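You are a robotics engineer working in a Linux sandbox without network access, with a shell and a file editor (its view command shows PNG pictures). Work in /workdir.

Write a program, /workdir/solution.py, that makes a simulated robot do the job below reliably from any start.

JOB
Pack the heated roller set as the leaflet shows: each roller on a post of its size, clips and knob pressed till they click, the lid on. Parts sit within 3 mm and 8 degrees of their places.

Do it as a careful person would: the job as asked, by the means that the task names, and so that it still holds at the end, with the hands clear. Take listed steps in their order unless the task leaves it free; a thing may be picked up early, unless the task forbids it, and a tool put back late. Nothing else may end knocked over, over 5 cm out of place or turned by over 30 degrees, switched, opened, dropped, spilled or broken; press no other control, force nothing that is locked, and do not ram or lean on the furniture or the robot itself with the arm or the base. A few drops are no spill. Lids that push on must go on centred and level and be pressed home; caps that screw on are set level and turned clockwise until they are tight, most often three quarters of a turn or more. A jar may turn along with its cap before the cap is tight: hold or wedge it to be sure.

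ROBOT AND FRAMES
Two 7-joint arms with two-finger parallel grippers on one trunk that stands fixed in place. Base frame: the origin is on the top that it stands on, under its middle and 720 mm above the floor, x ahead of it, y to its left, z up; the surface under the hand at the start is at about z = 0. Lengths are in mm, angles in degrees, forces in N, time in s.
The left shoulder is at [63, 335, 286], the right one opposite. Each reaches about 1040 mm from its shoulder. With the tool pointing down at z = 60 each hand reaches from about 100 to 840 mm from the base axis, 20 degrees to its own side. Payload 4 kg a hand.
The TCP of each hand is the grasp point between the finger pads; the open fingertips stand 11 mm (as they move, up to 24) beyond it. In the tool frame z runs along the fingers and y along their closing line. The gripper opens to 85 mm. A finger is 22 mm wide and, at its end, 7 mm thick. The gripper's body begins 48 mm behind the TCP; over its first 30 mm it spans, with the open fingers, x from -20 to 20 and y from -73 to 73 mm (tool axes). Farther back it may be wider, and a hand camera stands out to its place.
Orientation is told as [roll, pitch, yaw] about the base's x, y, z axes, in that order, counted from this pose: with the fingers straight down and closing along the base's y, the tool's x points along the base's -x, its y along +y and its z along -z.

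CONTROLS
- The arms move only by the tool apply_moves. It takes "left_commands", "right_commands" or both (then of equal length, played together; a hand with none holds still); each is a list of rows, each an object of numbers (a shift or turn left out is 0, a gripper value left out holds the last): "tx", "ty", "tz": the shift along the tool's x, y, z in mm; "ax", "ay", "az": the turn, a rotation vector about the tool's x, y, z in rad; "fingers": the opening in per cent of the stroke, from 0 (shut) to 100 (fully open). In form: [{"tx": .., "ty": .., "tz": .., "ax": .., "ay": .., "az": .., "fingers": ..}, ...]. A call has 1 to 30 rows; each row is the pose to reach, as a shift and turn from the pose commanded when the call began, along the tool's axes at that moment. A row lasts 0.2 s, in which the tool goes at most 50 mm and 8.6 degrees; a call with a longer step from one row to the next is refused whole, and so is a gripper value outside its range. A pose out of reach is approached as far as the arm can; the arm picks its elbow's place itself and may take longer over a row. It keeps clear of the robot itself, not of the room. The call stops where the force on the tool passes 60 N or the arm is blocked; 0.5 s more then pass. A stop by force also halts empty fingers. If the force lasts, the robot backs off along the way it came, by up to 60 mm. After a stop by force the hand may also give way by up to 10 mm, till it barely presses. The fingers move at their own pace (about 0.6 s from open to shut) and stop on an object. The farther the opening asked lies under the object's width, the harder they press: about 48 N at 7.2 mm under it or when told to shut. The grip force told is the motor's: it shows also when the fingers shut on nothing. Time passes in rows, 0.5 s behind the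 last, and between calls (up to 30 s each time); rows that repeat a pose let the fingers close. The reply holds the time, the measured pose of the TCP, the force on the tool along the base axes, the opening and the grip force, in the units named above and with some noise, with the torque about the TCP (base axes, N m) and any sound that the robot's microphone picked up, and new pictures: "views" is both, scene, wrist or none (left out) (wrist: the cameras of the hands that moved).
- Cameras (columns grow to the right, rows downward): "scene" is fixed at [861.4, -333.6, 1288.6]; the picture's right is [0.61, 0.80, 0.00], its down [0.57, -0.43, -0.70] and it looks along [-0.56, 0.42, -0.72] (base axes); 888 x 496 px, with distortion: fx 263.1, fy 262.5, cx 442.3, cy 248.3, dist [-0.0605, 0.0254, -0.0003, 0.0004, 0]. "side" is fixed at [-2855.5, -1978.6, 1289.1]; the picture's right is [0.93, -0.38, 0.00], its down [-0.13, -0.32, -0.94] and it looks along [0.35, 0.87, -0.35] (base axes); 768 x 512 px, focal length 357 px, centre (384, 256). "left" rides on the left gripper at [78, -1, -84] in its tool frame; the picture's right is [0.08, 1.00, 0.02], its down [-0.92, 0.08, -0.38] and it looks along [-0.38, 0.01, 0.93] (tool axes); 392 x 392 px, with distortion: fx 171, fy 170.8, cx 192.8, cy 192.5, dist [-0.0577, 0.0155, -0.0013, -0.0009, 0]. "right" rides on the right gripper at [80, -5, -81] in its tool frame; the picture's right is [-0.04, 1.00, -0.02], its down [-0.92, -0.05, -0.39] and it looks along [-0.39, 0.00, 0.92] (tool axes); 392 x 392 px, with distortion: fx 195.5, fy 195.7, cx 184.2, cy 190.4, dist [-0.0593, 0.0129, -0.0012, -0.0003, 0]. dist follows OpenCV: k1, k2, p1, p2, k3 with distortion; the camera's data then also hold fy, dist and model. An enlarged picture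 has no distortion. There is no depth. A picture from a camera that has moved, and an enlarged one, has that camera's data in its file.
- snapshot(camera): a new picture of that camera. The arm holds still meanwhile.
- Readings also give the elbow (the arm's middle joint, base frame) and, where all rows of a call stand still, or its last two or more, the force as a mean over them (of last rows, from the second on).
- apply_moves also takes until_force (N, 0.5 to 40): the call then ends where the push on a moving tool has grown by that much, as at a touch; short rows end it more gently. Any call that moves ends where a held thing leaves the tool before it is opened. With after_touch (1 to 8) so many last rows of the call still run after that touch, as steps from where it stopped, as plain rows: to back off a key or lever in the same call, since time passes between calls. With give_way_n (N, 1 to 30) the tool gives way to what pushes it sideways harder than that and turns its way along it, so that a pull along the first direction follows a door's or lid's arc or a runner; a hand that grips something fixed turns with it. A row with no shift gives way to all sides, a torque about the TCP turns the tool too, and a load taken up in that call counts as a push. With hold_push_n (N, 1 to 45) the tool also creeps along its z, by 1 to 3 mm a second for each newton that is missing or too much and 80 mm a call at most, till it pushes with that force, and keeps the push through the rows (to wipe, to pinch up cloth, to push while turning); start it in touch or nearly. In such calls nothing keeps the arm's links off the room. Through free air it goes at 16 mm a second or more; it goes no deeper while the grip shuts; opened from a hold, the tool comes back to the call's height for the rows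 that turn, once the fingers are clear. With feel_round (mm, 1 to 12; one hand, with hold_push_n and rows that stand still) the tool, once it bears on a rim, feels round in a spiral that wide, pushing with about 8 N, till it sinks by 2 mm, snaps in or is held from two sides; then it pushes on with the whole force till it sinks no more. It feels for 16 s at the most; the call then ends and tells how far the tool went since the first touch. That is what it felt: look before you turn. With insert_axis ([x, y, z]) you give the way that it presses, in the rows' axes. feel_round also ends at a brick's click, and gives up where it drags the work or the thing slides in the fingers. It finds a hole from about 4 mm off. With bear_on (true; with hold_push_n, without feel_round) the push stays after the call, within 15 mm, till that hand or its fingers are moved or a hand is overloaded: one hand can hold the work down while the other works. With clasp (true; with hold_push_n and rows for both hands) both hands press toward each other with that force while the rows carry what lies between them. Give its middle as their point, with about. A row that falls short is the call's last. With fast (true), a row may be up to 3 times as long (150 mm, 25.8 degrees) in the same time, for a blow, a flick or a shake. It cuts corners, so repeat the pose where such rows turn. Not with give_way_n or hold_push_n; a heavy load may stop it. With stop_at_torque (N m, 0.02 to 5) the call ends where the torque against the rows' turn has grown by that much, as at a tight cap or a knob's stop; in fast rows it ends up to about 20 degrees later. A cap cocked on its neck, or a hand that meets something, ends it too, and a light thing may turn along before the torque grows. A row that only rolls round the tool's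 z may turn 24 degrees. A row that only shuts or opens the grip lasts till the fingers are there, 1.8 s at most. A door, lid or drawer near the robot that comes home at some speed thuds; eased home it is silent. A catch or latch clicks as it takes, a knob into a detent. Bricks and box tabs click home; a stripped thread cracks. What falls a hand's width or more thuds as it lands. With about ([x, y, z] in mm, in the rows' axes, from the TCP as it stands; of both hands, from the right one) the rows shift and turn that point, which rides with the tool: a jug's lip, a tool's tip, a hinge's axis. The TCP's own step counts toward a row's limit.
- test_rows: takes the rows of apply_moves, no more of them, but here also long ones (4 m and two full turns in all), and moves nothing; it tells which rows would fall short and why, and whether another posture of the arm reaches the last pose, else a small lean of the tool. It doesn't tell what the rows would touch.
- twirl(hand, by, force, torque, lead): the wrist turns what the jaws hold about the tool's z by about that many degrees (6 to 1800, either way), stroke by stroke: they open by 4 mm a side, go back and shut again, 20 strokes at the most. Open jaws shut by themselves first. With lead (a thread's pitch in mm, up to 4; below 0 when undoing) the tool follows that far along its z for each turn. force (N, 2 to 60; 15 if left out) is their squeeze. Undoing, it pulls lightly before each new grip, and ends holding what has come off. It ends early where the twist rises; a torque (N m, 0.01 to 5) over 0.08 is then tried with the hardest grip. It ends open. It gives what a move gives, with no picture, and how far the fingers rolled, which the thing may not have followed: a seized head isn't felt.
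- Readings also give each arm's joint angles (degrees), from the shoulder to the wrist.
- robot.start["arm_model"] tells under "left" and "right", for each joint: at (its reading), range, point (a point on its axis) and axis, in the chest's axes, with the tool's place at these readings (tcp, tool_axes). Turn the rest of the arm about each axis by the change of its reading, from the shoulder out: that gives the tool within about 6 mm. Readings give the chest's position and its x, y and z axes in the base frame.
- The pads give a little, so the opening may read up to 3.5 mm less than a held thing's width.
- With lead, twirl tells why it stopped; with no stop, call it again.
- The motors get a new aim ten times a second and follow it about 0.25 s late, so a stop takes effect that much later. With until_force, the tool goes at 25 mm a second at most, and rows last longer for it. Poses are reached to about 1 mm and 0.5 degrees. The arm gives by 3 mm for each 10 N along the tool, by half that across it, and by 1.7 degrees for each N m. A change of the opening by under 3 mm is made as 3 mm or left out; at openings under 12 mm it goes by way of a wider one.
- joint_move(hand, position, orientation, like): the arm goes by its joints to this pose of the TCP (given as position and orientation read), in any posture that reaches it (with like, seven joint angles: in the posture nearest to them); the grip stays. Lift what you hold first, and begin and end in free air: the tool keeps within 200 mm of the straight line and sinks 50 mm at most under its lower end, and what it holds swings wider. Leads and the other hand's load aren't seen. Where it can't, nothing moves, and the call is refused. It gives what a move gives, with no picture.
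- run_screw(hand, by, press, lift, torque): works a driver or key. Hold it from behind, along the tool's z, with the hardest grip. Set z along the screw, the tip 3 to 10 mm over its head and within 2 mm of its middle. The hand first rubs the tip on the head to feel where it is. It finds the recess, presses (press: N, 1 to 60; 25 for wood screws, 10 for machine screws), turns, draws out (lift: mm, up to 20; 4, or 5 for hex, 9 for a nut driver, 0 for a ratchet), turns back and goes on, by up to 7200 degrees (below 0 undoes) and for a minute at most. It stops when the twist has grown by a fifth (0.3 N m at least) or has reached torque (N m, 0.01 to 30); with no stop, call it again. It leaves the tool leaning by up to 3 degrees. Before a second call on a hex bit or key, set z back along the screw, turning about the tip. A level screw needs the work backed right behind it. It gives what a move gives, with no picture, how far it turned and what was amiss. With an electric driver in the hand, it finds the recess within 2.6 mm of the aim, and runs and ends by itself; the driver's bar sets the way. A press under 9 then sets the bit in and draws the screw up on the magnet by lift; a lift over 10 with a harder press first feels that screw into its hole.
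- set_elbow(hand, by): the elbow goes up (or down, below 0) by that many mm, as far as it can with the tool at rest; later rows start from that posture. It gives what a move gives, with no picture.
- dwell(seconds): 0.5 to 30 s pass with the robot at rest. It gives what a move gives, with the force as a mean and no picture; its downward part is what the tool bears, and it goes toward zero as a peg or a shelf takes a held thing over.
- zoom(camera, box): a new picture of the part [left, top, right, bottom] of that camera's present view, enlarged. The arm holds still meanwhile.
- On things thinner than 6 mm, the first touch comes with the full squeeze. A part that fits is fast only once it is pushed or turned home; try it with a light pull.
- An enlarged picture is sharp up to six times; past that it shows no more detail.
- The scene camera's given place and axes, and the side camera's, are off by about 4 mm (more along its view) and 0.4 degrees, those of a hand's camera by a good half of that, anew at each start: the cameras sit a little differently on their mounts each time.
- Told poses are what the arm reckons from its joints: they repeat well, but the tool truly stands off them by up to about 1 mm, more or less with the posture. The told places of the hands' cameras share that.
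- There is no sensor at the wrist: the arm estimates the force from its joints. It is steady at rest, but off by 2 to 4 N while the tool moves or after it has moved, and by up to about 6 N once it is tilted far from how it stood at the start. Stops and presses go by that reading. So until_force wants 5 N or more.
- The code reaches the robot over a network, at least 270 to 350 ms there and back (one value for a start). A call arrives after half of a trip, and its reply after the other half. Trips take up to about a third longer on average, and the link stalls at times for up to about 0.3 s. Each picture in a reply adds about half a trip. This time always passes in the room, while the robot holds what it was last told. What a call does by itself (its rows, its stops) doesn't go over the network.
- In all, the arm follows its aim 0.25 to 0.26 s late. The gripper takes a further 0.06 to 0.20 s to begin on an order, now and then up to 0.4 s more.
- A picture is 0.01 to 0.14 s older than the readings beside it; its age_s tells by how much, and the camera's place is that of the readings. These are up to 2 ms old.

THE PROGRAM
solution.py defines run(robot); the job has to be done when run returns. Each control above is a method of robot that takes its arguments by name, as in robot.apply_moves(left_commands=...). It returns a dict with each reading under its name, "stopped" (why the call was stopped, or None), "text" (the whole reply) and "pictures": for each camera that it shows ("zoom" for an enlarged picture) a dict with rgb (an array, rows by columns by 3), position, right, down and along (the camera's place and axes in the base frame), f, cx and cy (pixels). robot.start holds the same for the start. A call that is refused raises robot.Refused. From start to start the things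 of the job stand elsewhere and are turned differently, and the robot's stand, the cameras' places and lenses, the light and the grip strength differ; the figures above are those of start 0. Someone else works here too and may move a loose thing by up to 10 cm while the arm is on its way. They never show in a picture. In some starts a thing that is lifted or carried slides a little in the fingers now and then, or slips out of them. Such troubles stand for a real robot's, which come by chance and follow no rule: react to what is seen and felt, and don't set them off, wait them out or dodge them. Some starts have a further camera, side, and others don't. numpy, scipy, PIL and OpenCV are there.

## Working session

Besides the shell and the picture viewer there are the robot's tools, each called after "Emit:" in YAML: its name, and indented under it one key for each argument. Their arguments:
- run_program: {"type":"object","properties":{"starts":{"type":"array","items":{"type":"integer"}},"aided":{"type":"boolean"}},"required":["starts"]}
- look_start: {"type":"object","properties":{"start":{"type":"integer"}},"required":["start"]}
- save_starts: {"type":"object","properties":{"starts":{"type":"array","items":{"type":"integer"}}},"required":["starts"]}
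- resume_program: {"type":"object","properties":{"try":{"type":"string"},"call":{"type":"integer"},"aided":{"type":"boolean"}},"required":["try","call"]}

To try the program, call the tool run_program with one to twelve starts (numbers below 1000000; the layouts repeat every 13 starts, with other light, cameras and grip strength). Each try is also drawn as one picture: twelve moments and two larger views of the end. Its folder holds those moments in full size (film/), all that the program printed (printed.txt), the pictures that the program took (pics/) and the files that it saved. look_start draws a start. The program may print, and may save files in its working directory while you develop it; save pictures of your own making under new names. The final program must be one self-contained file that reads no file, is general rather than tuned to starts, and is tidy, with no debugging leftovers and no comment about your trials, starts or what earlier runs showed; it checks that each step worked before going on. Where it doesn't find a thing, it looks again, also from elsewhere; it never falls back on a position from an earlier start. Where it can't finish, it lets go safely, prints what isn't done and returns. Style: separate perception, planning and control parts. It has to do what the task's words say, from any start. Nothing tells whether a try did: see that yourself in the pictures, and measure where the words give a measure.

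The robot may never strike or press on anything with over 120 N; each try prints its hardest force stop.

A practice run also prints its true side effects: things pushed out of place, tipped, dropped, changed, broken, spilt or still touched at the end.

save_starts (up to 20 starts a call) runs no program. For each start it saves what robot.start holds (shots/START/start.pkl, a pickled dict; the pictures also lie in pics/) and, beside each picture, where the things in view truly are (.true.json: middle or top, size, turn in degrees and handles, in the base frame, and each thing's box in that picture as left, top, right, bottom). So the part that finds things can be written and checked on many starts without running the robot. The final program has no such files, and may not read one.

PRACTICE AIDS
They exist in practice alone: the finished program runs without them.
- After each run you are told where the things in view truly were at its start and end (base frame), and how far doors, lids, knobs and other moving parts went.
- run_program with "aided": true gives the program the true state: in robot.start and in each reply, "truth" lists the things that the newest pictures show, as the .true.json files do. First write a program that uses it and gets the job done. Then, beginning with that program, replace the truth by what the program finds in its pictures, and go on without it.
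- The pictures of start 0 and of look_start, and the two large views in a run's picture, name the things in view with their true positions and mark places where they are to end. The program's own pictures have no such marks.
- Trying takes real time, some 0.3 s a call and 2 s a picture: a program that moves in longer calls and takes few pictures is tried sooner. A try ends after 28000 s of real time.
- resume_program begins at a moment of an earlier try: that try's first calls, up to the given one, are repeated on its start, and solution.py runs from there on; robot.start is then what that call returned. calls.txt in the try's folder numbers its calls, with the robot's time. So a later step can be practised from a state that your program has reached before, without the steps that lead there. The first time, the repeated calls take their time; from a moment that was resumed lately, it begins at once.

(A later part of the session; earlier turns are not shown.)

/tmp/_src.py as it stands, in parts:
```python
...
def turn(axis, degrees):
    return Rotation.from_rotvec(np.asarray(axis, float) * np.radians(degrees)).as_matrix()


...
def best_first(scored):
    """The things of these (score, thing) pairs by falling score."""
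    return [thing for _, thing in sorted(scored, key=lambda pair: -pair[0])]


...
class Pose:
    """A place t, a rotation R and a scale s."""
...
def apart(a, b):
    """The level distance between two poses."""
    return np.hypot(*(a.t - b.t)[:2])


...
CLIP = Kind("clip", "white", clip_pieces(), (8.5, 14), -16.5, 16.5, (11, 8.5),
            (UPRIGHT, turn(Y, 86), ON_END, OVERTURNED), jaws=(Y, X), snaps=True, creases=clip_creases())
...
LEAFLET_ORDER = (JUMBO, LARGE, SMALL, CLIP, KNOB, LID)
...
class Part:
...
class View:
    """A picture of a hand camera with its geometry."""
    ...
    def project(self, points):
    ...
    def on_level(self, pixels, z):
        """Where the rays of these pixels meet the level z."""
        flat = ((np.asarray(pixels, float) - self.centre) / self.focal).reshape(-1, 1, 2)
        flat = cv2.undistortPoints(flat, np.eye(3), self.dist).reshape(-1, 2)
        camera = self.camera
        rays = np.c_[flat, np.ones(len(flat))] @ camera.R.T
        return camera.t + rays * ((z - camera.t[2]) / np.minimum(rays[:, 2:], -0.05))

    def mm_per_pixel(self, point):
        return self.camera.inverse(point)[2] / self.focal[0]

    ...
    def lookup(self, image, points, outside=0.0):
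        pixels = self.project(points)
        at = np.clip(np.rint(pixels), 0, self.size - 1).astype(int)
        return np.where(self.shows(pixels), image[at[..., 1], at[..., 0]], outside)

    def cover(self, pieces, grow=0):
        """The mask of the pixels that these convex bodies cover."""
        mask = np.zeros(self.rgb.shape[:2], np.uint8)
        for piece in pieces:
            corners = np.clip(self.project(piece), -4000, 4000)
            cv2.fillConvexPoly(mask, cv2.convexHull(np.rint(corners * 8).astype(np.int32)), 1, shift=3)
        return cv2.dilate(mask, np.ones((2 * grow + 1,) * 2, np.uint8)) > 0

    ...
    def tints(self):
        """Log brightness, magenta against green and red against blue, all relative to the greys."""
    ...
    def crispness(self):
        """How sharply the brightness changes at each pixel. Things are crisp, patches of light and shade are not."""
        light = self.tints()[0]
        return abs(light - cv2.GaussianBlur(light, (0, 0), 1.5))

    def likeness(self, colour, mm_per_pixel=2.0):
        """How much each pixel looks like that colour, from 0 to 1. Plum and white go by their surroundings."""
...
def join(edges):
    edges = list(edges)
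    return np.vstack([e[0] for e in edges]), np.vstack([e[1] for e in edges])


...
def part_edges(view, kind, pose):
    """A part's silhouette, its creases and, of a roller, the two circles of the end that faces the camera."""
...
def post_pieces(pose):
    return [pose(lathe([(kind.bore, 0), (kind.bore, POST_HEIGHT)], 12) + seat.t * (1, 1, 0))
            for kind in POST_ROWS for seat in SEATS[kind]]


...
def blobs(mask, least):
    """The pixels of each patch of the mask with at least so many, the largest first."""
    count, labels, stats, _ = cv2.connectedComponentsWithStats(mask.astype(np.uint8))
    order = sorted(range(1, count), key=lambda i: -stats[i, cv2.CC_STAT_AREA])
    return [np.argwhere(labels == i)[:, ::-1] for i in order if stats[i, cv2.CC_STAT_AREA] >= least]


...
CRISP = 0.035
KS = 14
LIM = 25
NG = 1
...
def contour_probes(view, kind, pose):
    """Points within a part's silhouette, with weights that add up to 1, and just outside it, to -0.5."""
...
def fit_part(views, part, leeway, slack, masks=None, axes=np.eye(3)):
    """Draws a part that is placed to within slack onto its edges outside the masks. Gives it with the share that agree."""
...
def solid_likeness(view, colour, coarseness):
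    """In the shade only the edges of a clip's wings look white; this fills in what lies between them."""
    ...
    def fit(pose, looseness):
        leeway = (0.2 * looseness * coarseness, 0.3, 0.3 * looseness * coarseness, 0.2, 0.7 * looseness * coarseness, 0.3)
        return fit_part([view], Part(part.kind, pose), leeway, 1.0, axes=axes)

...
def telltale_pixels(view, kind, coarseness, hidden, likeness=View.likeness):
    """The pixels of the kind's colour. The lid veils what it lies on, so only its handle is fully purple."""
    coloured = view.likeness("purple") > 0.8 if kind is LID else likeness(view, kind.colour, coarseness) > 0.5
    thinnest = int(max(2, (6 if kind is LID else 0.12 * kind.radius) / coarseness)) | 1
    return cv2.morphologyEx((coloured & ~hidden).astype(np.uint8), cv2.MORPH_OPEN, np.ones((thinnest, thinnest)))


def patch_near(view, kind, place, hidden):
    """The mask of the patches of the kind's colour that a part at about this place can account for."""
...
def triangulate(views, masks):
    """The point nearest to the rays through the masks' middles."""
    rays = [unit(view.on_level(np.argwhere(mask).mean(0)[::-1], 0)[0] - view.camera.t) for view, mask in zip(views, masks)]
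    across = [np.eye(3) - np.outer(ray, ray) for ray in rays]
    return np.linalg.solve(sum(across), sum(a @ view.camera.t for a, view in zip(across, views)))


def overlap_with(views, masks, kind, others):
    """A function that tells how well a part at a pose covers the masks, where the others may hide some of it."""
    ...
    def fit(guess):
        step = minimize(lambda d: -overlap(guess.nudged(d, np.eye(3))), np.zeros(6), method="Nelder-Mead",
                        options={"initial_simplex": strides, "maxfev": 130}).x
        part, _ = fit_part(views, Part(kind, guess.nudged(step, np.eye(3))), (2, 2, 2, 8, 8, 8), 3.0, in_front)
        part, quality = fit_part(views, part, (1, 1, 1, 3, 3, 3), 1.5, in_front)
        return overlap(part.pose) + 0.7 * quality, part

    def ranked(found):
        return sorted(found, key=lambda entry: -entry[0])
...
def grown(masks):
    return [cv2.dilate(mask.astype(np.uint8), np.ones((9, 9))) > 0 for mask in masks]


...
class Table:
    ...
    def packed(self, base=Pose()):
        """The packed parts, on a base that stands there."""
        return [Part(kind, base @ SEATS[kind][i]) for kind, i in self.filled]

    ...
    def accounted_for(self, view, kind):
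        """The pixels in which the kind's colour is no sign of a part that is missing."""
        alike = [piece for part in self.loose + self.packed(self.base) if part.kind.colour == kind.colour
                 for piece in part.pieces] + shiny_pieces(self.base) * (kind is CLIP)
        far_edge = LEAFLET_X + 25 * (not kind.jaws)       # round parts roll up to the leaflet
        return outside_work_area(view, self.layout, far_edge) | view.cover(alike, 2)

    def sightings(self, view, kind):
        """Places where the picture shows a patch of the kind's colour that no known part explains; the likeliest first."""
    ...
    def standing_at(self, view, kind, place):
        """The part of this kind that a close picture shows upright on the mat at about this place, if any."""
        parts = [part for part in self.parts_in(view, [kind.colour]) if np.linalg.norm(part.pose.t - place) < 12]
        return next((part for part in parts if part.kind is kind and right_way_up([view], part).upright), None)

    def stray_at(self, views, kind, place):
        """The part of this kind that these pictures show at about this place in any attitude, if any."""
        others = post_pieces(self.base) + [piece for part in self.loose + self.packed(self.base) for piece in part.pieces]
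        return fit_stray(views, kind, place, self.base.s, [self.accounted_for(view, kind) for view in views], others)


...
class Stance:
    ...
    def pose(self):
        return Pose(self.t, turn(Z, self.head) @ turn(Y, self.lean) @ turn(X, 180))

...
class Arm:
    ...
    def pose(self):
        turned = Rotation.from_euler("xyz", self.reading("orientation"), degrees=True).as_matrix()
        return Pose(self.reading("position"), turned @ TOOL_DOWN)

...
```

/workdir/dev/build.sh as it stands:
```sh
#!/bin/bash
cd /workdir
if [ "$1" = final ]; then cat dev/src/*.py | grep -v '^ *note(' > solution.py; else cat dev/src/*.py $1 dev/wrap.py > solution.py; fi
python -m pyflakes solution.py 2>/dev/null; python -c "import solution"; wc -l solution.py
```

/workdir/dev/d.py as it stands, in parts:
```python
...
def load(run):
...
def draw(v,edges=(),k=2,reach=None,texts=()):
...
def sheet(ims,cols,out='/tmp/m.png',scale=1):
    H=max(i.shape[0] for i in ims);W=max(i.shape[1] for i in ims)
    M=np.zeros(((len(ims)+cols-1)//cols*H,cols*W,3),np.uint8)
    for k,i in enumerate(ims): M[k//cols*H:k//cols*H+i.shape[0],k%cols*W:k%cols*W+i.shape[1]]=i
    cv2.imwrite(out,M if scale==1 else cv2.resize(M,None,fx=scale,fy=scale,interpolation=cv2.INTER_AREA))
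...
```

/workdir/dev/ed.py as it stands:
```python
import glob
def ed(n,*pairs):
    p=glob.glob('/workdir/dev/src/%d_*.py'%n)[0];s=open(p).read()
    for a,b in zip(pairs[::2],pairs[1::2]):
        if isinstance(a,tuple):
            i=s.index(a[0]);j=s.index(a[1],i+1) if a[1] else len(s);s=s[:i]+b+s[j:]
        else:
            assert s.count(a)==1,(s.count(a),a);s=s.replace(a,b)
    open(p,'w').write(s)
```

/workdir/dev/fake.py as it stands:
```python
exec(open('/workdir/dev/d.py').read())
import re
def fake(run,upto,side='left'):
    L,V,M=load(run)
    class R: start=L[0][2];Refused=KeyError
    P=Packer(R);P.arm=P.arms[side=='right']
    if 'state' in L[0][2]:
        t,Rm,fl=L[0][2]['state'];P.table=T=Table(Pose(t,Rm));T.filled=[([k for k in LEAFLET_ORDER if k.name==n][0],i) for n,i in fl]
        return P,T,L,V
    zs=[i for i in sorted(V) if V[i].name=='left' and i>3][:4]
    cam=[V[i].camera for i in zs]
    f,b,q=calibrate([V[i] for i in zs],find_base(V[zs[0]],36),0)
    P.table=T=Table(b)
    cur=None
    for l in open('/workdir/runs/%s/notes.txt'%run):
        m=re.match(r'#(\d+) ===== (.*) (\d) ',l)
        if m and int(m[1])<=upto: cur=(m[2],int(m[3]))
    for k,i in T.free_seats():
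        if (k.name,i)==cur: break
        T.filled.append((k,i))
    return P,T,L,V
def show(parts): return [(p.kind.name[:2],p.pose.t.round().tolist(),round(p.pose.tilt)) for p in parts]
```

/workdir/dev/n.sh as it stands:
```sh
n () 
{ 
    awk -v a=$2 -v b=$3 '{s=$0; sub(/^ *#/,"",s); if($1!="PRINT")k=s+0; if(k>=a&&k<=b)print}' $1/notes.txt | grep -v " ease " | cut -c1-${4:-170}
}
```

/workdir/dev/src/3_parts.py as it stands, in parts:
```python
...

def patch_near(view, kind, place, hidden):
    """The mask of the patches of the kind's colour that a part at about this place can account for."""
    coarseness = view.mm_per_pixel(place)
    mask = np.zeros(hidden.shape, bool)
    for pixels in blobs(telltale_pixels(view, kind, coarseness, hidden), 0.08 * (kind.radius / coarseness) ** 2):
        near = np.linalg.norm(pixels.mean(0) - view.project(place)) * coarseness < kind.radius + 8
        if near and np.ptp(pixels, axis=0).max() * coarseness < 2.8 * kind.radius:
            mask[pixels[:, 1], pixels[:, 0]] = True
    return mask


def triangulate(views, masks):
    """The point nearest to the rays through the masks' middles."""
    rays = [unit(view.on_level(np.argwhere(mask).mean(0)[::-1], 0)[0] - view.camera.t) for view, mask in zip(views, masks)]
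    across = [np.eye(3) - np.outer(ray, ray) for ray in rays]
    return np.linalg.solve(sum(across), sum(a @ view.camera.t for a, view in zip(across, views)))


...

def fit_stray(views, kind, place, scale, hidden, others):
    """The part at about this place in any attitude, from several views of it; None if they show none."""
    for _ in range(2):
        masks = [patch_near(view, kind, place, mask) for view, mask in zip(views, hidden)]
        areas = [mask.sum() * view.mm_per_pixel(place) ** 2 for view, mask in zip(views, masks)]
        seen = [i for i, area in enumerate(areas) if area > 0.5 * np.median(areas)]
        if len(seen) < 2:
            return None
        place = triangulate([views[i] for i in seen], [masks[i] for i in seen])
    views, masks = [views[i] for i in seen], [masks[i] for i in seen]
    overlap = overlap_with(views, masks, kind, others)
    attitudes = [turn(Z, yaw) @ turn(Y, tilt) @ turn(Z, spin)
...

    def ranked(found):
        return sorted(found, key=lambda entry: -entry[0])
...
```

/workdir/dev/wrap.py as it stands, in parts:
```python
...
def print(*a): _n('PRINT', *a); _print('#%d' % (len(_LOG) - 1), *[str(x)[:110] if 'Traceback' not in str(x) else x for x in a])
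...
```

View /tmp/m.png

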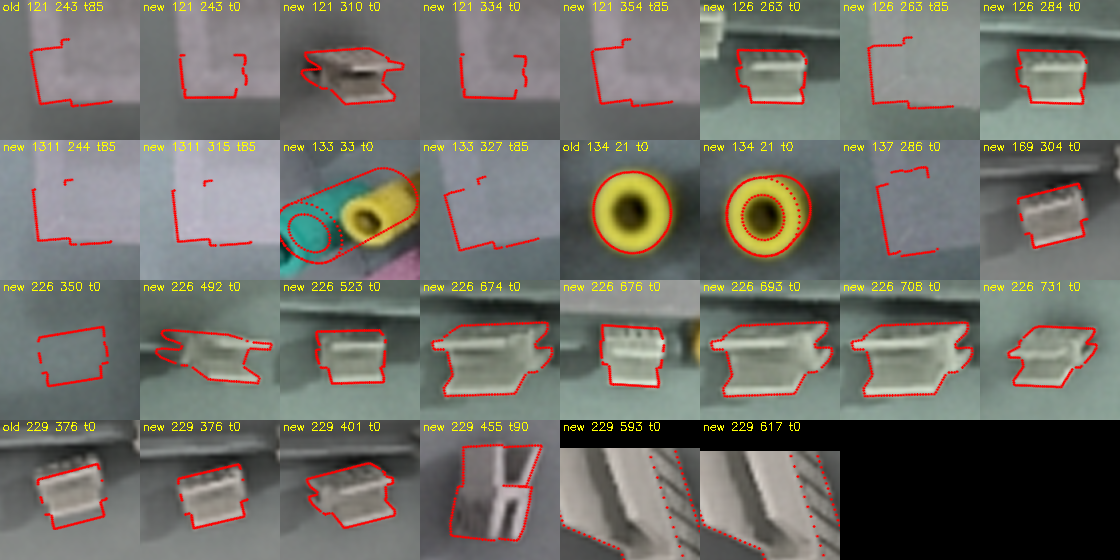

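```bash
cd /workdir/dev; cat > t22.py <<'E'
exec(open('d.py').read())
A,B=(pickle.load(open('/tmp/sv_%s.pkl'%n,'rb')) for n in('src_bak4','src'))
cache={};rows={}
for key in A:
    for n,t,R in B[key]:
        new=not any(n==m and np.linalg.norm(t-u)<5 and abs(R[2,2]-Q[2,2])<.3 for m,u,Q in A[key])
        if key[0] not in cache: cache={key[0]:load(key[0])[1]}
        v=cache[key[0]][key[1]];k=[k for k in LEAFLET_ORDER if k.name==n][0];p=Part(k,Pose(t,R))
        co=v.mm_per_pixel(v.on_level(v.size/2,8)[0]);im=solid_likeness(v,k.colour,co)
        pts,w=contour_probes(v,k,p.pose);s=v.lookup(im,pts)@w;q=fit_part([v],p,(0,)*6,1)[1];c=v.crispness()[v.cover(p.pieces)].mean()
        rows.setdefault(n,[]).append((s,q,c))
        if new or (k is CLIP and (q<.7 or c<.04)): print(key,n,new,'s%.2f q%.2f c%.3f'%(s,q,c))
for n,r in rows.items(): print(n,len(r),np.percentile(r,[0,2,10,50],axis=0).T.round(2).tolist())
E
python t22.py
```

```text
('012_start1', 243) clip True s0.62 q0.64 c0.021
('012_start1', 265) clip False s0.63 q0.77 c0.017
('012_start1', 286) clip False s0.61 q0.72 c0.017
('012_start1', 310) clip True s0.53 q0.78 c0.068
('012_start1', 313) clip False s0.59 q0.69 c0.017
('012_start1', 334) clip True s0.59 q0.69 c0.020
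('012_start1', 354) clip True s0.59 q0.73 c0.017
('012_start6', 263) clip True s0.54 q0.93 c0.056
('012_start6', 263) clip True s0.57 q0.72 c0.011
('012_start6', 284) clip True s0.53 q0.79 c0.050
('013_start11', 244) clip True s0.49 q0.86 c0.010
('013_start11', 265) clip False s0.64 q0.71 c0.012
('013_start11', 315) clip True s0.49 q0.82 c0.010
('013_start11', 344) clip False s0.52 q0.86 c0.009
('013_start3', 33) large roller True s0.51 q0.45 c0.066
('013_start3', 327) clip True s0.53 q0.74 c0.011
('013_start4', 21) small roller True s0.89 q0.70 c0.101
('013_start7', 286) clip True s0.62 q0.64 c0.011
('016_start9', 304) clip True s0.66 q0.96 c0.060
('022_start6', 350) clip True s0.53 q0.70 c0.009
('022_start6', 492) clip True s0.49 q0.81 c0.050
('022_start6', 523) clip True s0.62 q0.85 c0.058
('022_start6', 674) clip True s0.68 q0.97 c0.056
('022_start6', 676) clip True s0.57 q0.94 c0.051
('022_start6', 693) clip True s0.66 q0.98 c0.059
('022_start6', 708) clip True s0.68 q0.97 c0.063
('022_start6', 731) clip True s0.53 q0.79 c0.043
('022_start9', 376) clip True s0.71 q0.95 c0.060
('022_start9', 401) clip True s0.57 q0.96 c0.058
('022_start9', 455) clip True s0.47 q0.83 c0.080
('022_start9', 472) clip False s0.82 q0.94 c0.040
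('022_start9', 593) clip True s0.49 q0.86 c0.056
('022_start9', 617) clip True s0.46 q0.84 c0.058
jumbo roller 86 [[0.63, 0.7, 0.77, 0.85], [0.48, 0.77, 0.83, 0.91], [0.04, 0.05, 0.05, 0.07]]
large roller 112 [[0.51, 0.85, 0.89, 0.98], [0.45, 0.8, 0.83, 0.9], [0.05, 0.06, 0.07, 0.09]]
small roller 148 [[0.79, 0.85, 0.91, 0.99], [0.7, 0.76, 0.84, 0.96], [0.03, 0.05, 0.07, 0.1]]
knob 106 [[0.66, 0.69, 0.73, 0.94], [0.49, 0.67, 0.77, 0.88], [0.03, 0.03, 0.04, 0.05]]
clip 182 [[0.46, 0.49, 0.57, 0.86], [0.64, 0.7, 0.81, 0.94], [0.01, 0.01, 0.05, 0.06]]
lid 106 [[0.63, 0.72, 0.96, 0.98], [0.74, 0.8, 0.83, 0.89], [0.02, 0.02, 0.02, 0.03]]
```

```bash
cd /workdir/dev; cat > /tmp/e.py <<'E'
from ed import ed
ed(2,'def crispness(self):','def crispness(self, mm_per_pixel):','(0, 0), 1.5))','(0, 0), max(1.5, 2.7 / mm_per_pixel)))')
ed(3,'CRISP = 0.035\nKS = 14\nLIM = 25\nNG = 1\n','CRISP = 0.03            # the least crispness of a clip in a picture\n',
'view.crispness(), np.ones((3, 3))) > CRISP)','view.crispness(coarseness), np.ones((3, 3))) > CRISP)',
'int(KS / coarseness)','int(14 / coarseness)','(LIM if','(25 if','[:NG]','[:1]',
'view.crispness(), []','view.crispness(coarseness), []',
'''    if quality < 0.45 or score < 0.3 or score + quality < (0.9 if kind.bore else 1.25):
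        return 0.0
''','''    if quality < 0.45 or score < 0.3 or score + quality < (1.05 if kind.bore else 1.25):
        return 0.0
    if kind is CLIP and view.crispness(view.mm_per_pixel(part.pose.t))[view.cover(part.pieces)].mean() < CRISP:
        return 0.0
''')
E
PYTHONPATH=. python /tmp/e.py; cat > t23.py <<'E'
exec(open('fake.py').read())
note=lambda *a,**k:None
for run in sorted(os.listdir('../runs'))[int(sys.argv[1])::2]:
    if run[:3] not in ('012','013','016','022'): continue
    P,T,L,V=fake(run,0);o=[]
    for l in open('../runs/%s/notes.txt'%run):
        m=re.match(r'#(\d+) take (clip|knob|lid) \[(.*?)\] \[.*?\] \S+ (\S+)',l)
        if not m or float(m[4])>3: continue
        kind=[k for k in LEAFLET_ORDER if k.name==m[2]][0]
        c=np.array(m[3].split(),float);i=[j for j in V if j<int(m[1]) and apart(V[j].camera,Pose(c))<45 and V[j].kind=='zoom']
        if not i or i[-1]<int(m[1])-12: continue
        v=V[i[-1]];t=time.time();p=T.standing_at(v,kind,c)
        if p is None: o.append('MISS %s %d'%(m[2],i[-1]))
        else: o.append('%s %.1f c%.2f %.1fs'%(m[2][0],np.linalg.norm(p.pose.t-c),v.crispness(v.mm_per_pixel(c))[v.cover(p.pieces)].mean(),time.time()-t))
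    print(run,' | '.join(o))
E
(python t23.py 0 & python t23.py 1; wait)
```

```text
012_start11 c 0.8 c0.12 0.7s | c 0.8 c0.12 1.1s | c 1.0 c0.12 0.9s | c 1.1 c0.12 0.7s | l 0.7 c0.06 0.0s | k 0.4 c0.05 0.1s | k 0.9 c0.04 0.1s | l 0.9 c0.06 0.0s
012_start4 
012_start7 c 0.6 c0.16 1.6s | c 0.2 c0.15 0.9s | c 0.9 c0.14 0.4s | c 0.2 c0.15 0.2s | l 0.4 c0.06 0.0s | k 1.0 c0.07 0.1s | k 0.8 c0.07 0.1s | l 0.3 c0.06 0.0s
013_start3 c 0.9 c0.13 1.0s | c 0.4 c0.13 1.2s | c 1.3 c0.14 1.3s | c 0.8 c0.13 0.7s | k 0.4 c0.05 0.1s | l 0.8 c0.05 0.0s
013_start7 c 0.9 c0.14 1.0s | c 0.3 c0.15 1.6s | c 0.6 c0.16 1.6s | c 1.0 c0.15 0.3s | l 0.3 c0.06 0.0s | k 1.2 c0.07 0.1s | l 0.3 c0.06 0.0s
016_start10 c 0.6 c0.12 0.9s | c 1.6 c0.13 1.0s | c 0.9 c0.13 0.9s | c 1.3 c0.13 0.7s | k 1.2 c0.05 0.1s | k 0.6 c0.04 0.1s | l 1.0 c0.06 0.0s
016_start19 c 0.9 c0.16 0.8s | c 0.8 c0.14 1.6s | c 1.1 c0.13 1.5s | c 1.0 c0.14 0.3s | k 1.3 c0.04 0.1s | k 1.4 c0.04 0.1s | l 1.0 c0.05 0.0s
022_start3 c 0.8 c0.14 0.9s | c 1.1 c0.13 1.0s | c 1.0 c0.14 1.9s | c 1.0 c0.14 0.9s | c 1.0 c0.13 0.2s | k 6.1 c0.05 0.1s | k 0.9 c0.05 0.1s | k 0.1 c0.05 0.1s | l 0.5 c0.05 0.0s | l 0.7 c0.05 0.0s
022_start9 c 0.1 c0.17 1.4s | c 0.8 c0.15 1.5s | c 1.3 c0.14 1.8s | c 0.5 c0.14 1.5s | c 0.8 c0.12 0.2s | c 0.6 c0.11 0.2s | l 0.4 c0.06 0.0s | c 0.8 c0.14 0.2s | k 0.2 c0.04 0.1s | k 0.4 c0.04 0.1s | l 1.5 c0.06 0.0s | l 0.9 c0.06 0.0s
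012_start1 c 1.0 c0.17 1.2s | c 0.6 c0.16 1.2s | c 1.0 c0.16 0.7s | c 0.7 c0.15 0.2s | c 0.9 c0.16 0.2s | l 1.0 c0.05 0.0s | k 1.0 c0.06 0.1s | l 0.3 c0.04 0.0s
012_start3 
012_start6 c 1.1 c0.16 1.1s | c 1.0 c0.13 2.1s | c 0.7 c0.12 0.6s | c 0.9 c0.13 1.5s | l 0.9 c0.06 0.0s | k 0.7 c0.05 0.1s | l 0.7 c0.06 0.0s
013_start11 c 1.1 c0.13 1.5s | c 1.9 c0.12 0.5s | c 1.0 c0.12 0.9s | c 0.7 c0.13 0.9s | l 1.2 c0.06 0.0s | k 0.4 c0.05 0.1s | l 0.7 c0.06 0.0s
013_start4 c 1.6 c0.12 1.8s | c 0.8 c0.11 0.3s | c 1.1 c0.13 1.2s | c 1.3 c0.12 0.3s | k 0.7 c0.05 0.1s | l 0.4 c0.05 0.0s
016_start14 c 0.6 c0.17 1.4s | c 0.5 c0.17 1.6s | c 0.4 c0.16 1.0s | c 0.9 c0.16 1.0s
016_start9 c 0.6 c0.17 1.3s | c 0.8 c0.15 1.5s | c 0.3 c0.14 2.4s | c 1.6 c0.13 1.0s | k 0.5 c0.04 0.1s | l 0.6 c0.06 0.0s
022_start1 c 1.2 c0.16 1.2s | c 1.2 c0.16 1.5s | c 1.1 c0.17 1.4s | c 0.5 c0.18 0.8s | c 1.1 c0.16 0.6s | c 2.3 c0.18 0.3s | l 1.6 c0.05 0.0s | l 1.3 c0.04 0.0s | k 1.2 c0.06 0.1s | k 0.9 c0.07 0.1s | l 1.4 c0.04 0.0s | l 1.1 c0.05 0.1s
022_start6 c 1.2 c0.16 1.0s | c 0.8 c0.13 3.1s | c 0.9 c0.11 0.2s | c 1.1 c0.11 0.4s | k 0.6 c0.05 0.1s | l 0.7 c0.06 0.1s | k 1.0 c0.06 0.1s | c 0.7 c0.12 1.2s | l 1.3 c0.06 0.1s | k 1.4 c0.06 0.1s | l 0.8 c0.06 0.1s | l 0.7 c0.06 0.1s
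```

```bash
cd /workdir/dev; ./build.sh dev/exp_r.py
```

```text
2107 solution.py
```

Emit:
resume_program:
  try: "022_start6"
  call: 553
  aided: true

```text
start 6: the program ran to its end; ended at 1560 s after 227 calls; force stops 0; side effects: none; picture: runs/026_start6/film.png
truly, at the start (base frame, mm): jumbo heated roller middle [257.0, 428.0, 36.0], turned 161.0 degrees; jumbo heated roller middle [315.0, 327.0, 36.0], turned 3.0 degrees; jumbo heated roller middle [354.0, 433.0, 36.0], turned -140.0 degrees; jumbo heated roller middle [415.0, 426.0, 36.0], turned 108.0 degrees; large heated roller middle [234.0, 312.0, 36.0], turned 159.0 degrees; large heated roller middle [310.0, 421.0, 36.0], turned -128.0 degrees; large heated roller middle [370.0, 323.0, 36.0], turned -59.0 degrees; large heated roller middle [413.0, 323.0, 36.0], turned -136.0 degrees; small heated roller middle [236.0, 360.0, 36.0], turned 51.0 degrees; small heated roller middle [290.0, 368.0, 36.0], turned 88.0 degrees; small heated roller middle [348.0, 364.0, 36.0], turned 125.0 degrees; small heated roller middle [420.0, 366.0, 36.0], turned 137.0 degrees; roller set lid middle [370.0, -249.0, 51.0], turned 90.0 degrees; butterfly clip middle [240.0, -145.0, 22.0], turned 85.0 degrees; butterfly clip middle [256.0, -200.0, 27.0], turned -90.0 degrees; butterfly clip middle [237.0, -238.0, 22.0], turned -86.0 degrees
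truly, at the end (base frame, mm): jumbo heated roller middle [345.0, 175.0, 72.0], turned -170.0 degrees; jumbo heated roller middle [397.0, -54.0, 36.0], turned 22.0 degrees; jumbo heated roller middle [345.0, 63.0, 72.0], turned -143.0 degrees; jumbo heated roller middle [344.0, 119.0, 72.0], turned 78.0 degrees; large heated roller middle [295.0, 231.0, 72.0], turned -180.0 degrees; large heated roller middle [294.0, 119.0, 72.0], turned -128.0 degrees; large heated roller middle [294.0, 63.0, 72.0], turned -60.0 degrees; large heated roller middle [294.0, 175.0, 72.0], turned -164.0 degrees; small heated roller middle [251.0, 176.0, 72.0], turned 112.0 degrees; small heated roller middle [249.0, 64.0, 72.0], turned 78.0 degrees; small heated roller middle [251.0, 232.0, 72.0], turned 98.0 degrees; small heated roller middle [250.0, 120.0, 72.0], turned 137.0 degrees; roller set lid middle [371.0, -249.0, 51.0], turned 90.0 degrees; butterfly clip middle [241.0, 202.0, 58.0], turned 24.0 degrees; butterfly clip middle [197.0, 246.0, 64.0], turned -90.0 degrees; butterfly clip middle [197.0, 202.0, 64.0], turned -90.0 degrees
#95 Setback with the clip: the clip is not where it seemed to be
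#223 result True
```

```bash
cd /workdir/runs; . ../dev/n.sh; n 026_start6 0 230 150 | grep -v "held\|felt\|mount"; grep -c . 026_start6/calls.txt
```

```text
#6 survey 
#8 drift [ 10.2  -4.7 -26.1 122.2  -2.   61.8 -35.4]
#10 survey ju kn cl cl li
#10 ===== clip 1 1138.5
#12 survey ju kn cl cl li
#18 stray clip [240.37 239.11  59.9 ] [-0.    0.38 -0.93] 0.784 | vs truth [-10.63   7.11 -12.1 ] 98.0 0
#22 stray clip [244.57 226.19  46.35] [-0.08  0.97 -0.22] 0.431
#28 stray clip [253.06  49.51  71.99] [ 0.44 -0.01 -0.9 ] 0.731 | vs truth [  4.06 -14.49  -0.01] 78.0 0
#32 stray clip [248.91  53.93  46.  ] [-0.91 -0.08 -0.41] 0.653
#34 survey ju kn cl cl li
#49 survey ju kn cl cl li
#55 stray clip [251.77 150.88  72.98] [0.18 0.52 0.83] 0.52
#59 stray clip [260.94 151.37  43.79] [-0.33  0.93 -0.15] 0.58
#65 stray clip [263.31 111.14  62.54] [ 0.86  0.51 -0.01] 0.369 | vs truth [13.31 -8.86 -9.46] 137.0 0
#69 stray clip [259.54  94.42  35.51] [-0.26  0.4   0.88] 0.454
#71 survey ju kn cl cl li
#89 survey cl ju kn cl cl li
#95 stray clip [397.21 619.86  22.84] [ 0.21 -0.77 -0.6 ] 0.495
PRINT Setback with the clip: the clip is not where it seemed to be
#95 ===== clip 1 1308.4
#98 base [ 0.16 -0.08  0.45] 0.063 0.958
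#102 survey ju kn cl cl li
#108 stray clip [244.12 220.13  62.16] [ 0.47 -0.24  0.85] 0.572 | vs truth [ -6.88 -11.87  -9.84] 98.0 0
#112 stray clip [241.19 205.01  76.19] [ 0.53  0.66 -0.53] 0.383 | vs truth [ 0.19  3.01 18.19] 24.0 84
#124 survey ju kn cl cl li
#139 survey ju kn cl cl li
#149 stray clip [356.04 146.7   59.92] [ 0.17 -0.09 -0.98] 0.639
#161 survey ju kn cl cl li
#173 survey ju kn cl cl li
#179 stray clip [394.34 626.48  13.6 ] [-0.65  0.44 -0.61] 0.484
#188 survey kn cl cl ju li
#196 survey ju kn cl li
#202 stray clip [ 236.2  -238.84   22.57] [-0.  0.  1.] 1.334 | vs truth [-0.8  -0.84  0.57] -86.0 0
#208 take clip [ 236.19 -238.48   22.94] [-0.07  0.33 -0.88] 4.245 0.0 0.876 grasp 4.185 16 8.725 | vs truth [-0.81 -0.48  0.94] -86.0 0
#211 gripped -0.0 37.9 [-1.1  1.3  1.3]
#214 base [-0.99  0.64 -0.85] 0.139 0.853
#216 place -0.188 15.625 [196.38 200.97  64.82]
   #218 1543s heard: snap
#223 seated? 0.924 0.17
#223 fits? clip [-0.01  1.   -0.18] 0.0 -0.0 -0.185
PRINT result True
780
```

```bash
cd /workdir/dev; cat > t14.py <<'E'
exec(open('fake.py').read())
P,T,L,V=fake('026_start6',0,'right')
ims=[]
for i in (12,14,16,18,20,22):
    v=V[i];co=v.mm_per_pixel(np.array([241,202,58.]))
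    im=v.rgb.astype(np.uint8)[...,::-1].copy()
    m=telltale_pixels(v,CLIP,co,T.accounted_for(v,CLIP),solid_likeness if i==12 else View.likeness)
    cv2.drawContours(im,cv2.findContours(m,1,1)[0],-1,(0,0,255),1)
    if i==12: print(T.sightings(v,CLIP))
    ims.append(im[::-1,::-1])
sheet(ims,3)
E
python t14.py
```

```text
[array([240.53, 218.8 ,  42.62]), array([235.27,  55.64,  42.62]), array([269.87,  64.71,  42.62]), array([284.4 , 247.07,  42.62]), array([291.28,  19.34,  42.62]), array([309.23,  79.09,  42.62]), array([236.65, 152.99,  42.62]), array([236.35,  94.93,  42.62])]
```

View /tmp/m.png

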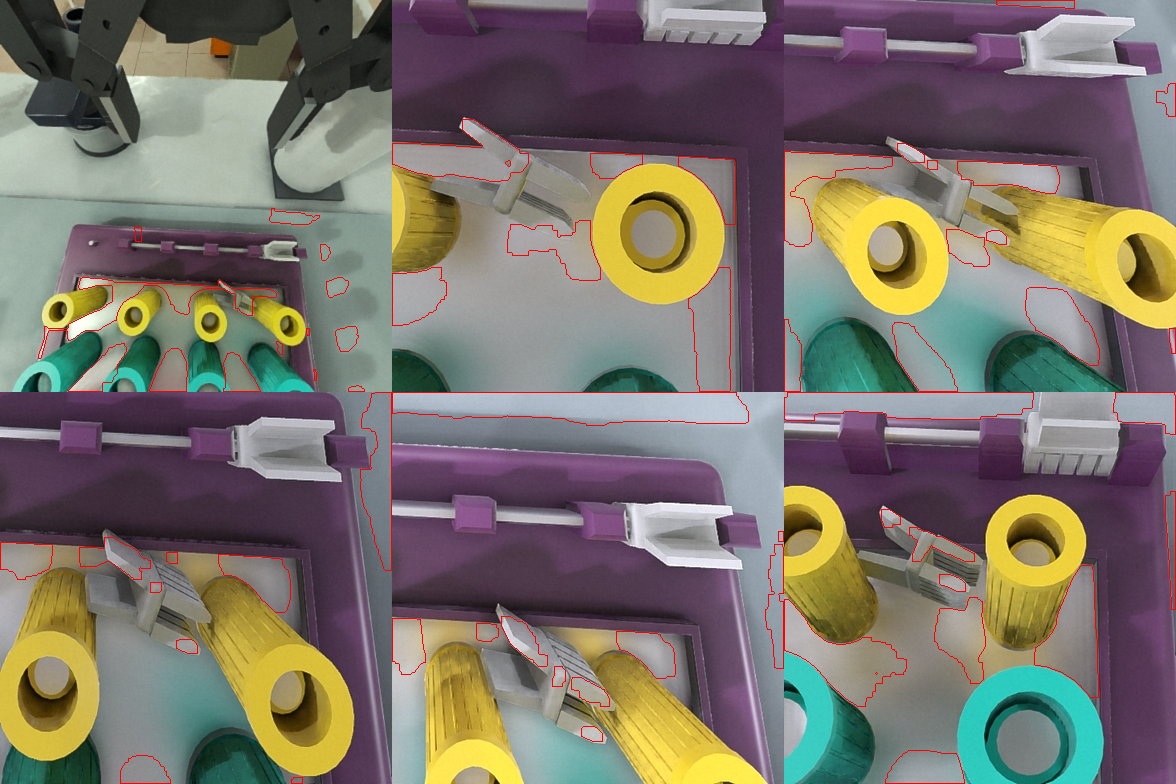

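```bash
cd /workdir/dev; cat > t14.py <<'E'
exec(open('fake.py').read())
P,T,L,V=fake('026_start6',0,'right')
others = post_pieces(T.base) + [piece for part in T.packed(T.base) for piece in part.pieces]
def edgy(view,kind,co,hidden):
    light=view.tints()[0]
    g=np.hypot(*np.gradient(cv2.GaussianBlur(light,(0,0),0.8)-cv2.GaussianBlur(light,(0,0),4)))
    grey=view.likeness('purple')<0.5
    e=(g>0.012)&~view.cover(others,4)&~hidden&(cv2.erode(grey.astype(np.uint8),np.ones((7,7)))>0)
    disc=lambda mm:cv2.getStructuringElement(cv2.MORPH_ELLIPSE,(int(mm/co)|1,)*2)
    m=cv2.morphologyEx(e.astype(np.uint8),cv2.MORPH_CLOSE,disc(12))&grey&~view.cover(others)
    return cv2.morphologyEx(m.astype(np.uint8),cv2.MORPH_OPEN,disc(2))
ims=[]
for i in (14,16,18,20,22):
    v=V[i];co=v.mm_per_pixel(np.array([241,202,58.]))
    im=v.rgb.astype(np.uint8)[...,::-1].copy()
    m=edgy(v,CLIP,co,T.accounted_for(v,CLIP))
    cv2.drawContours(im,cv2.findContours(m,1,1)[0],-1,(0,0,255),1)
    ims.append(im[::-1,::-1])
telltale_pixels=edgy
for ids in ((14,16,18),(104,106,108,110,112),(14,16,18,20,22)):
    t=time.time();p=T.stray_at([V[i] for i in ids],CLIP,np.array([240.53, 218.8 ,  42.62]));print(time.time()-t)
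if p: ims.append(draw(V[18],[part_edges(V[18],CLIP,p.pose)],k=1))
sheet(ims,3)
E
python t14.py
```

```text
0.04551529884338379
0.08687376976013184
0.0722818374633789
```

View /tmp/m.png

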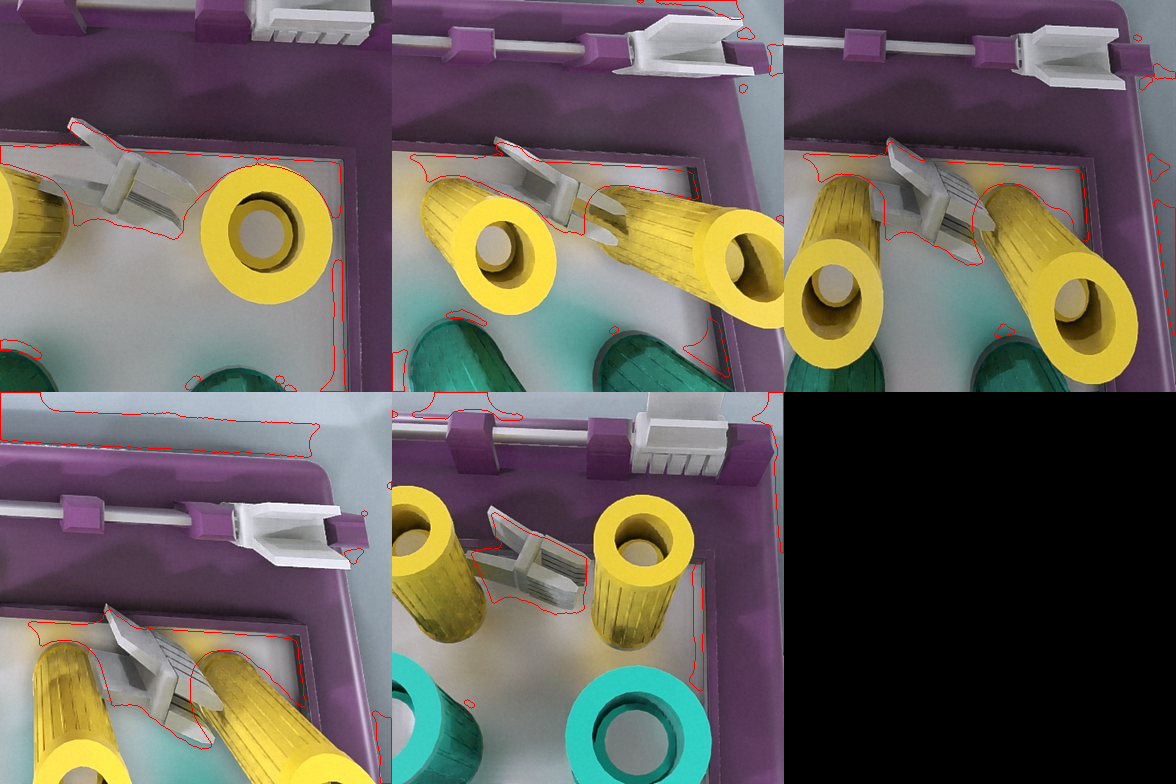

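```bash
cd /workdir/dev; python - <<'E'
s=open('t14.py').read()
s=s.replace("g=np.hypot(*np.gradient(cv2.GaussianBlur(light,(0,0),0.8)-cv2.GaussianBlur(light,(0,0),4)))","g=abs(light-cv2.GaussianBlur(light,(0,0),1.5));print(np.median(g))").replace("(g>0.012)","(g>0.02)").replace("disc(2))","disc(4))").replace("np.ones((7,7))","np.ones((9,9))")
open('t14.py','w').write(s)
E
python t14.py | tail -22 | grep -v '^0.00'
```

```text
stray clip [240.78 201.82  59.03] [-0.12 -0.2  -0.97] 1.067
8.074307918548584
stray clip [240.66 200.96  59.43] [-0.13 -0.22 -0.97] 1.058
7.735205411911011
```

View /tmp/m.png

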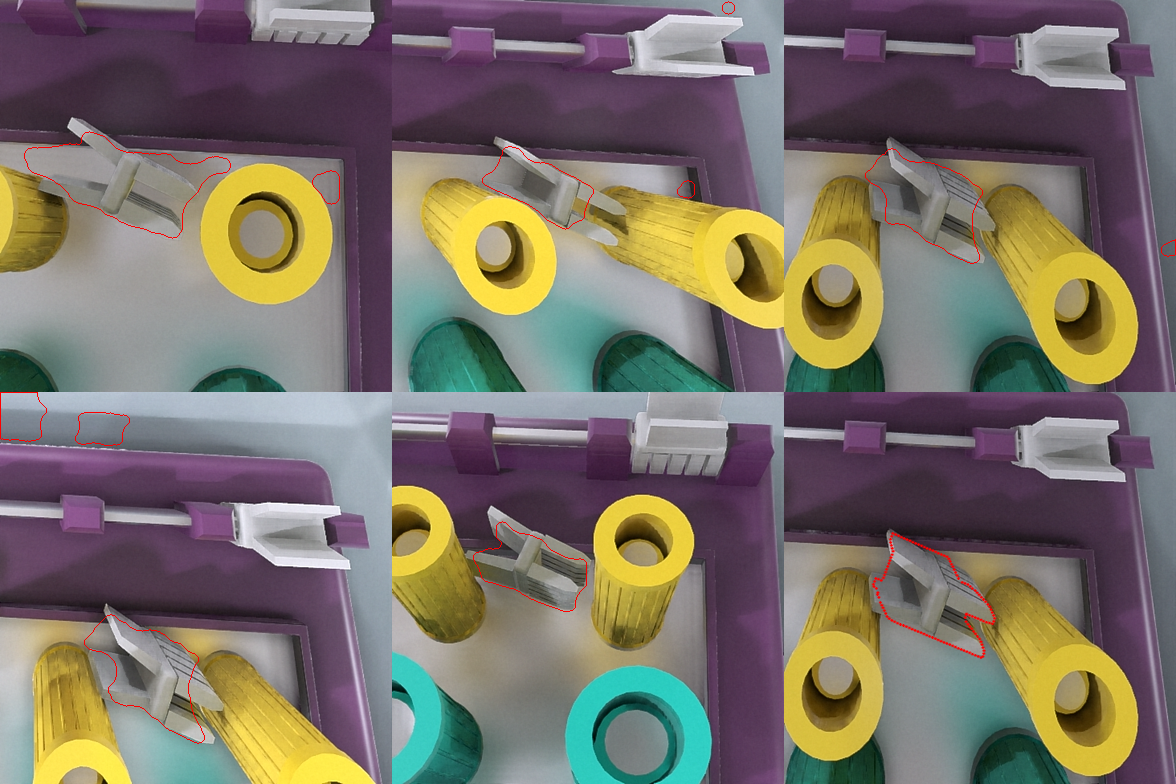

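```bash
cd /workdir/dev; python - <<'E'
s=open('t14.py').read()
s=s.replace(";print(np.median(g))","")
s=s[:s.index("for ids in")]+'''
vs=[V[i] for i in (14,16,18,20,22)];c=np.array([241,202,58.])
masks=[patch_near(v,CLIP,c,T.accounted_for(v,CLIP)) for v in vs]
ov=overlap_with(vs,masks,CLIP,others);inf=[v.cover(others,1)&~m for v,m in zip(vs,grown(masks))]
res=[]
for R in [turn(Z,y)@turn(Y,t)@turn(Z,s) for t in range(0,181,30) for y in range(0,360,30 if t%180 else 360) for s in range(0,180,30)]:
    res.append((ov(Pose(c,R)),R))
t=time.time();out=[]
for k,R in enumerate(best_first(res)[:40]):
    p,_=fit_part(vs,Part(CLIP,Pose(c,R)),(2,2,2,8,8,8),3.0,inf);p,_=fit_part(vs,p,(2,2,2,8,8,8),3.0,inf);p,q=fit_part(vs,p,(1,1,1,3,3,3),1.5,inf)
    out.append((q,(k,round(q,2),round(ov(p.pose),2),p.pose.t,p.pose.R[:,2],p)))
print(time.time()-t)
for o in best_first(out)[:8]: print(*o[:-1])
p=best_first(out)[0][-1]
sheet([draw(v,[part_edges(v,CLIP,p.pose)],k=1) for v in vs[:3]],3)
'''
open('t14b.py','w').write(s)
E
python t14b.py
```

```text
11.9205322265625
21 0.67 0.72 [240.12 201.54  57.87] [-0.36 -0.93  0.1 ]
0 0.36 0.76 [241.16 201.75  58.91] [-0.07 -0.14 -0.99]
34 0.35 0.69 [240.07 200.33  54.47] [-0.41 -0.84 -0.36]
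1 0.35 0.74 [241.68 203.44  56.2 ] [ 0.23  0.39 -0.89]
17 0.29 0.69 [240.37 202.33  56.41] [-0.24 -0.57  0.79]
8 0.29 0.69 [239.98 202.83  58.72] [-0.01 -0.07  1.  ]
27 0.28 0.65 [239.74 201.17  59.22] [ 0.49  0.87 -0.07]
13 0.28 0.64 [241.4  202.2   62.03] [-0.13  0.06  0.99]
```

View /tmp/m.png

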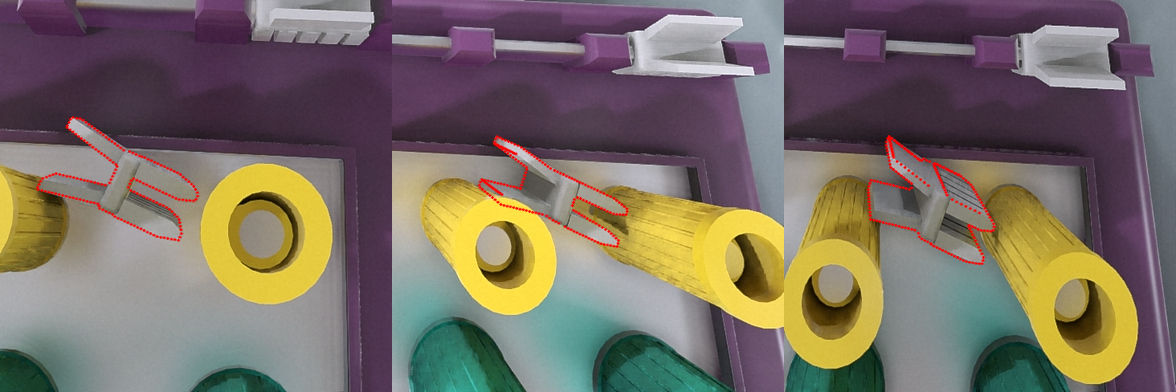

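```bash
cd /workdir/dev; cat > /tmp/e.py <<'E'
from ed import ed
ed(3,('def patch_near(','def triangulate('),'''def outlined_pixels(view, coarseness, hidden):
    """The pixels amid edges that nothing known explains. On the plate, which is as grey as a clip, only these show it."""
    def disc(width):
        return cv2.getStructuringElement(cv2.MORPH_ELLIPSE, (int(width / coarseness) | 1,) * 2)
    plain = ((view.likeness("purple") < 0.5) & ~hidden).astype(np.uint8)
    edges = cv2.erode(plain, np.ones((9, 9))) * (view.crispness() > 0.02)
    return cv2.morphologyEx(cv2.morphologyEx(edges, cv2.MORPH_CLOSE, disc(12)) * plain, cv2.MORPH_OPEN, disc(4))


def patch_near(view, kind, place, signs):
    """The mask of those patches of the signs that a part at about this place can account for."""
    coarseness = view.mm_per_pixel(place)
    mask = np.zeros(signs.shape, bool)
    for pixels in blobs(signs, 0.08 * (kind.radius / coarseness) ** 2):
        near = np.linalg.norm(pixels.mean(0) - view.project(place)) * coarseness < kind.radius + 8
        if near and np.ptp(pixels, axis=0).max() * coarseness < 2.8 * kind.radius:
            mask[pixels[:, 1], pixels[:, 0]] = True
    return mask


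''',
'''def fit_stray(views, kind, place, scale, hidden, others):
    """The part at about this place in any attitude, from several views of it; None if they show none."""''',
'''def fit_stray(views, signs, kind, place, scale, others):
    """The part at about this place in any attitude, from the signs of it in several views; None if they show none."""''',
'for view, mask in zip(views, hidden)]','for view, mask in zip(views, signs)]',
('''    def ranked(found):''','''    note('stray\''''),'''    guesses = sorted((Pose(place, R, scale) for R in attitudes), key=overlap)[-(14 if kind is CLIP else 5):]
    fits, pivot = list(map(fit, guesses)), Pose(place)
    twists = [(X, 18), (Y, 18), (Y, 36)] + [(X, 90), (X, 170)] * (kind is CLIP)      # these lead out of false optima
    for part, (axis, angle), sign in product(best_first(fits)[:3 if kind is CLIP else 1], twists, (1, -1)):
        fits.append(fit(pivot @ Pose(R=turn(part.pose.R @ axis, sign * angle)) @ pivot.inverse @ part.pose))
    merit, part = max(fits, key=lambda entry: entry[0])
''',
'''        return fit_stray(views, kind, place, self.base.s, [self.accounted_for(view, kind) for view in views], others)
''','''        seen = [(view, view.mm_per_pixel(place), self.accounted_for(view, kind)) for view in views]
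        signs = [telltale_pixels(view, kind, coarseness, hidden) for view, coarseness, hidden in seen]
        part = fit_stray(views, signs, kind, place, self.base.s, others)
        if kind is CLIP and not part:
            signs = [outlined_pixels(view, coarseness, hidden | view.cover(others)) for view, coarseness, hidden in seen]
            part = fit_stray(views, signs, kind, place, self.base.s, others)
        return part
''')
ed(2,'def crispness(self, mm_per_pixel):','def crispness(self, mm_per_pixel=2.0):')
E
PYTHONPATH=. python /tmp/e.py; cat > t14.py <<'E'
exec(open('fake.py').read())
P,T,L,V=fake('026_start6',0,'right')
for ids,pl in (((14,16,18),(240.53, 218.8)),((104,106,108,110,112),(240.53, 218.8)),((24,26,28),(235.27,55.64)),((24,26,28,30,32),(235.27,55.64)),((51,53,55,57,59),(250,150)),((91,93,95),(397,620))):
    t=time.time();p=T.stray_at([V[i] for i in ids],CLIP,np.array([*pl,  42.62]));print(ids,p is not None,time.time()-t)
E
cat strays.py | head -40; (python t14.py & python strays.py clip 015_start0 022_start3 022_start9 > /tmp/s.txt; wait); cat /tmp/s.txt | cut -c1-200
```

```text
# offline check of stray fits: python strays.py KIND run...
exec(open('/workdir/dev/fake.py').read())
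note=lambda *a,**k:setattr(fit_stray,"last",round(a[4],2)) if a[0]=="stray" else None
kind=eval(sys.argv[1]);ims=[]
for run in sys.argv[2:]:
    seen=[];P=None
    for l in open('/workdir/runs/%s/notes.txt'%run):
        m=re.match(r'#(\d+) stray %s \[([^\]]*)\]'%kind.name,l)
        if not m: continue
        i=int(m[1]);p=np.array(m[2].split(),float)
        if P is None: L,V,M=load(run)
        tr=[t for t in L[i][2].get('truth',[]) if kind.name.split()[0] in t['name'] and np.linalg.norm(p-t['centre'])<20+40*(kind is LID)]
        if not tr or sum(np.linalg.norm(np.subtract(tr[0]['centre'],s))<1.8 for s in seen)>=2: continue
        seen.append(tr[0]['centre']);P,T,L,V=fake(run,i,'right')
        vs=[V[j] for j in sorted(V) if j<=i][-3:]
        t=time.time();part=T.stray_at(vs,kind,p)
        print(run,i,tr[0]['tilt'],part and (part.pose.t-tr[0]['centre']-34.5*(kind is LID)*part.pose.R[:,2],round(part.pose.tilt),round(wrap(part.pose.yaw+90-tr[0]['yaw'],180))),getattr(fit_stray,'last',''),'%.1fs'%(time.time()-t))
        if part: ims+=[draw(v,[part_edges(v,kind,part.pose)],k=1,texts=[str(i)]) for v in vs]
if ims: sheet(ims[:18],6,scale=0.8)
stray clip [245.31 239.81  42.71] [-0.13  0.72 -0.68] 0.744
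stray clip [240.15 201.74  57.13] [-0.36 -0.93  0.1 ] 1.246
(14, 16, 18) True 10.432557821273804
stray clip [248.19 250.71   4.05] [-0.06  0.94  0.35] 0.511
stray clip [239.95 201.5   58.18] [-0.36 -0.93  0.11] 1.217
(104, 106, 108, 110, 112) True 16.769962787628174
stray clip [253.6   49.35  70.31] [ 0.36 -0.01 -0.93] 0.691
(24, 26, 28) False 4.0077197551727295
stray clip [247.    52.08  47.68] [-1.    0.01  0.08] 0.614
(24, 26, 28, 30, 32) False 8.205599308013916
stray clip [253.06 150.24  24.35] [ 0.61 -0.67  0.42] 0.505
(51, 53, 55, 57, 59) False 8.437877655029297
stray clip [398.37 619.01  22.89] [ 0.19 -0.78 -0.6 ] 0.548
(91, 93, 95) False 5.127501964569092Traceback (most recent call last):
  File "/workdir/dev/strays.py", line 4, in <module>
    kind=eval(sys.argv[1]);ims=[]
  File "<string>", line 1, in <module>
NameError: name 'clip' is not defined
```

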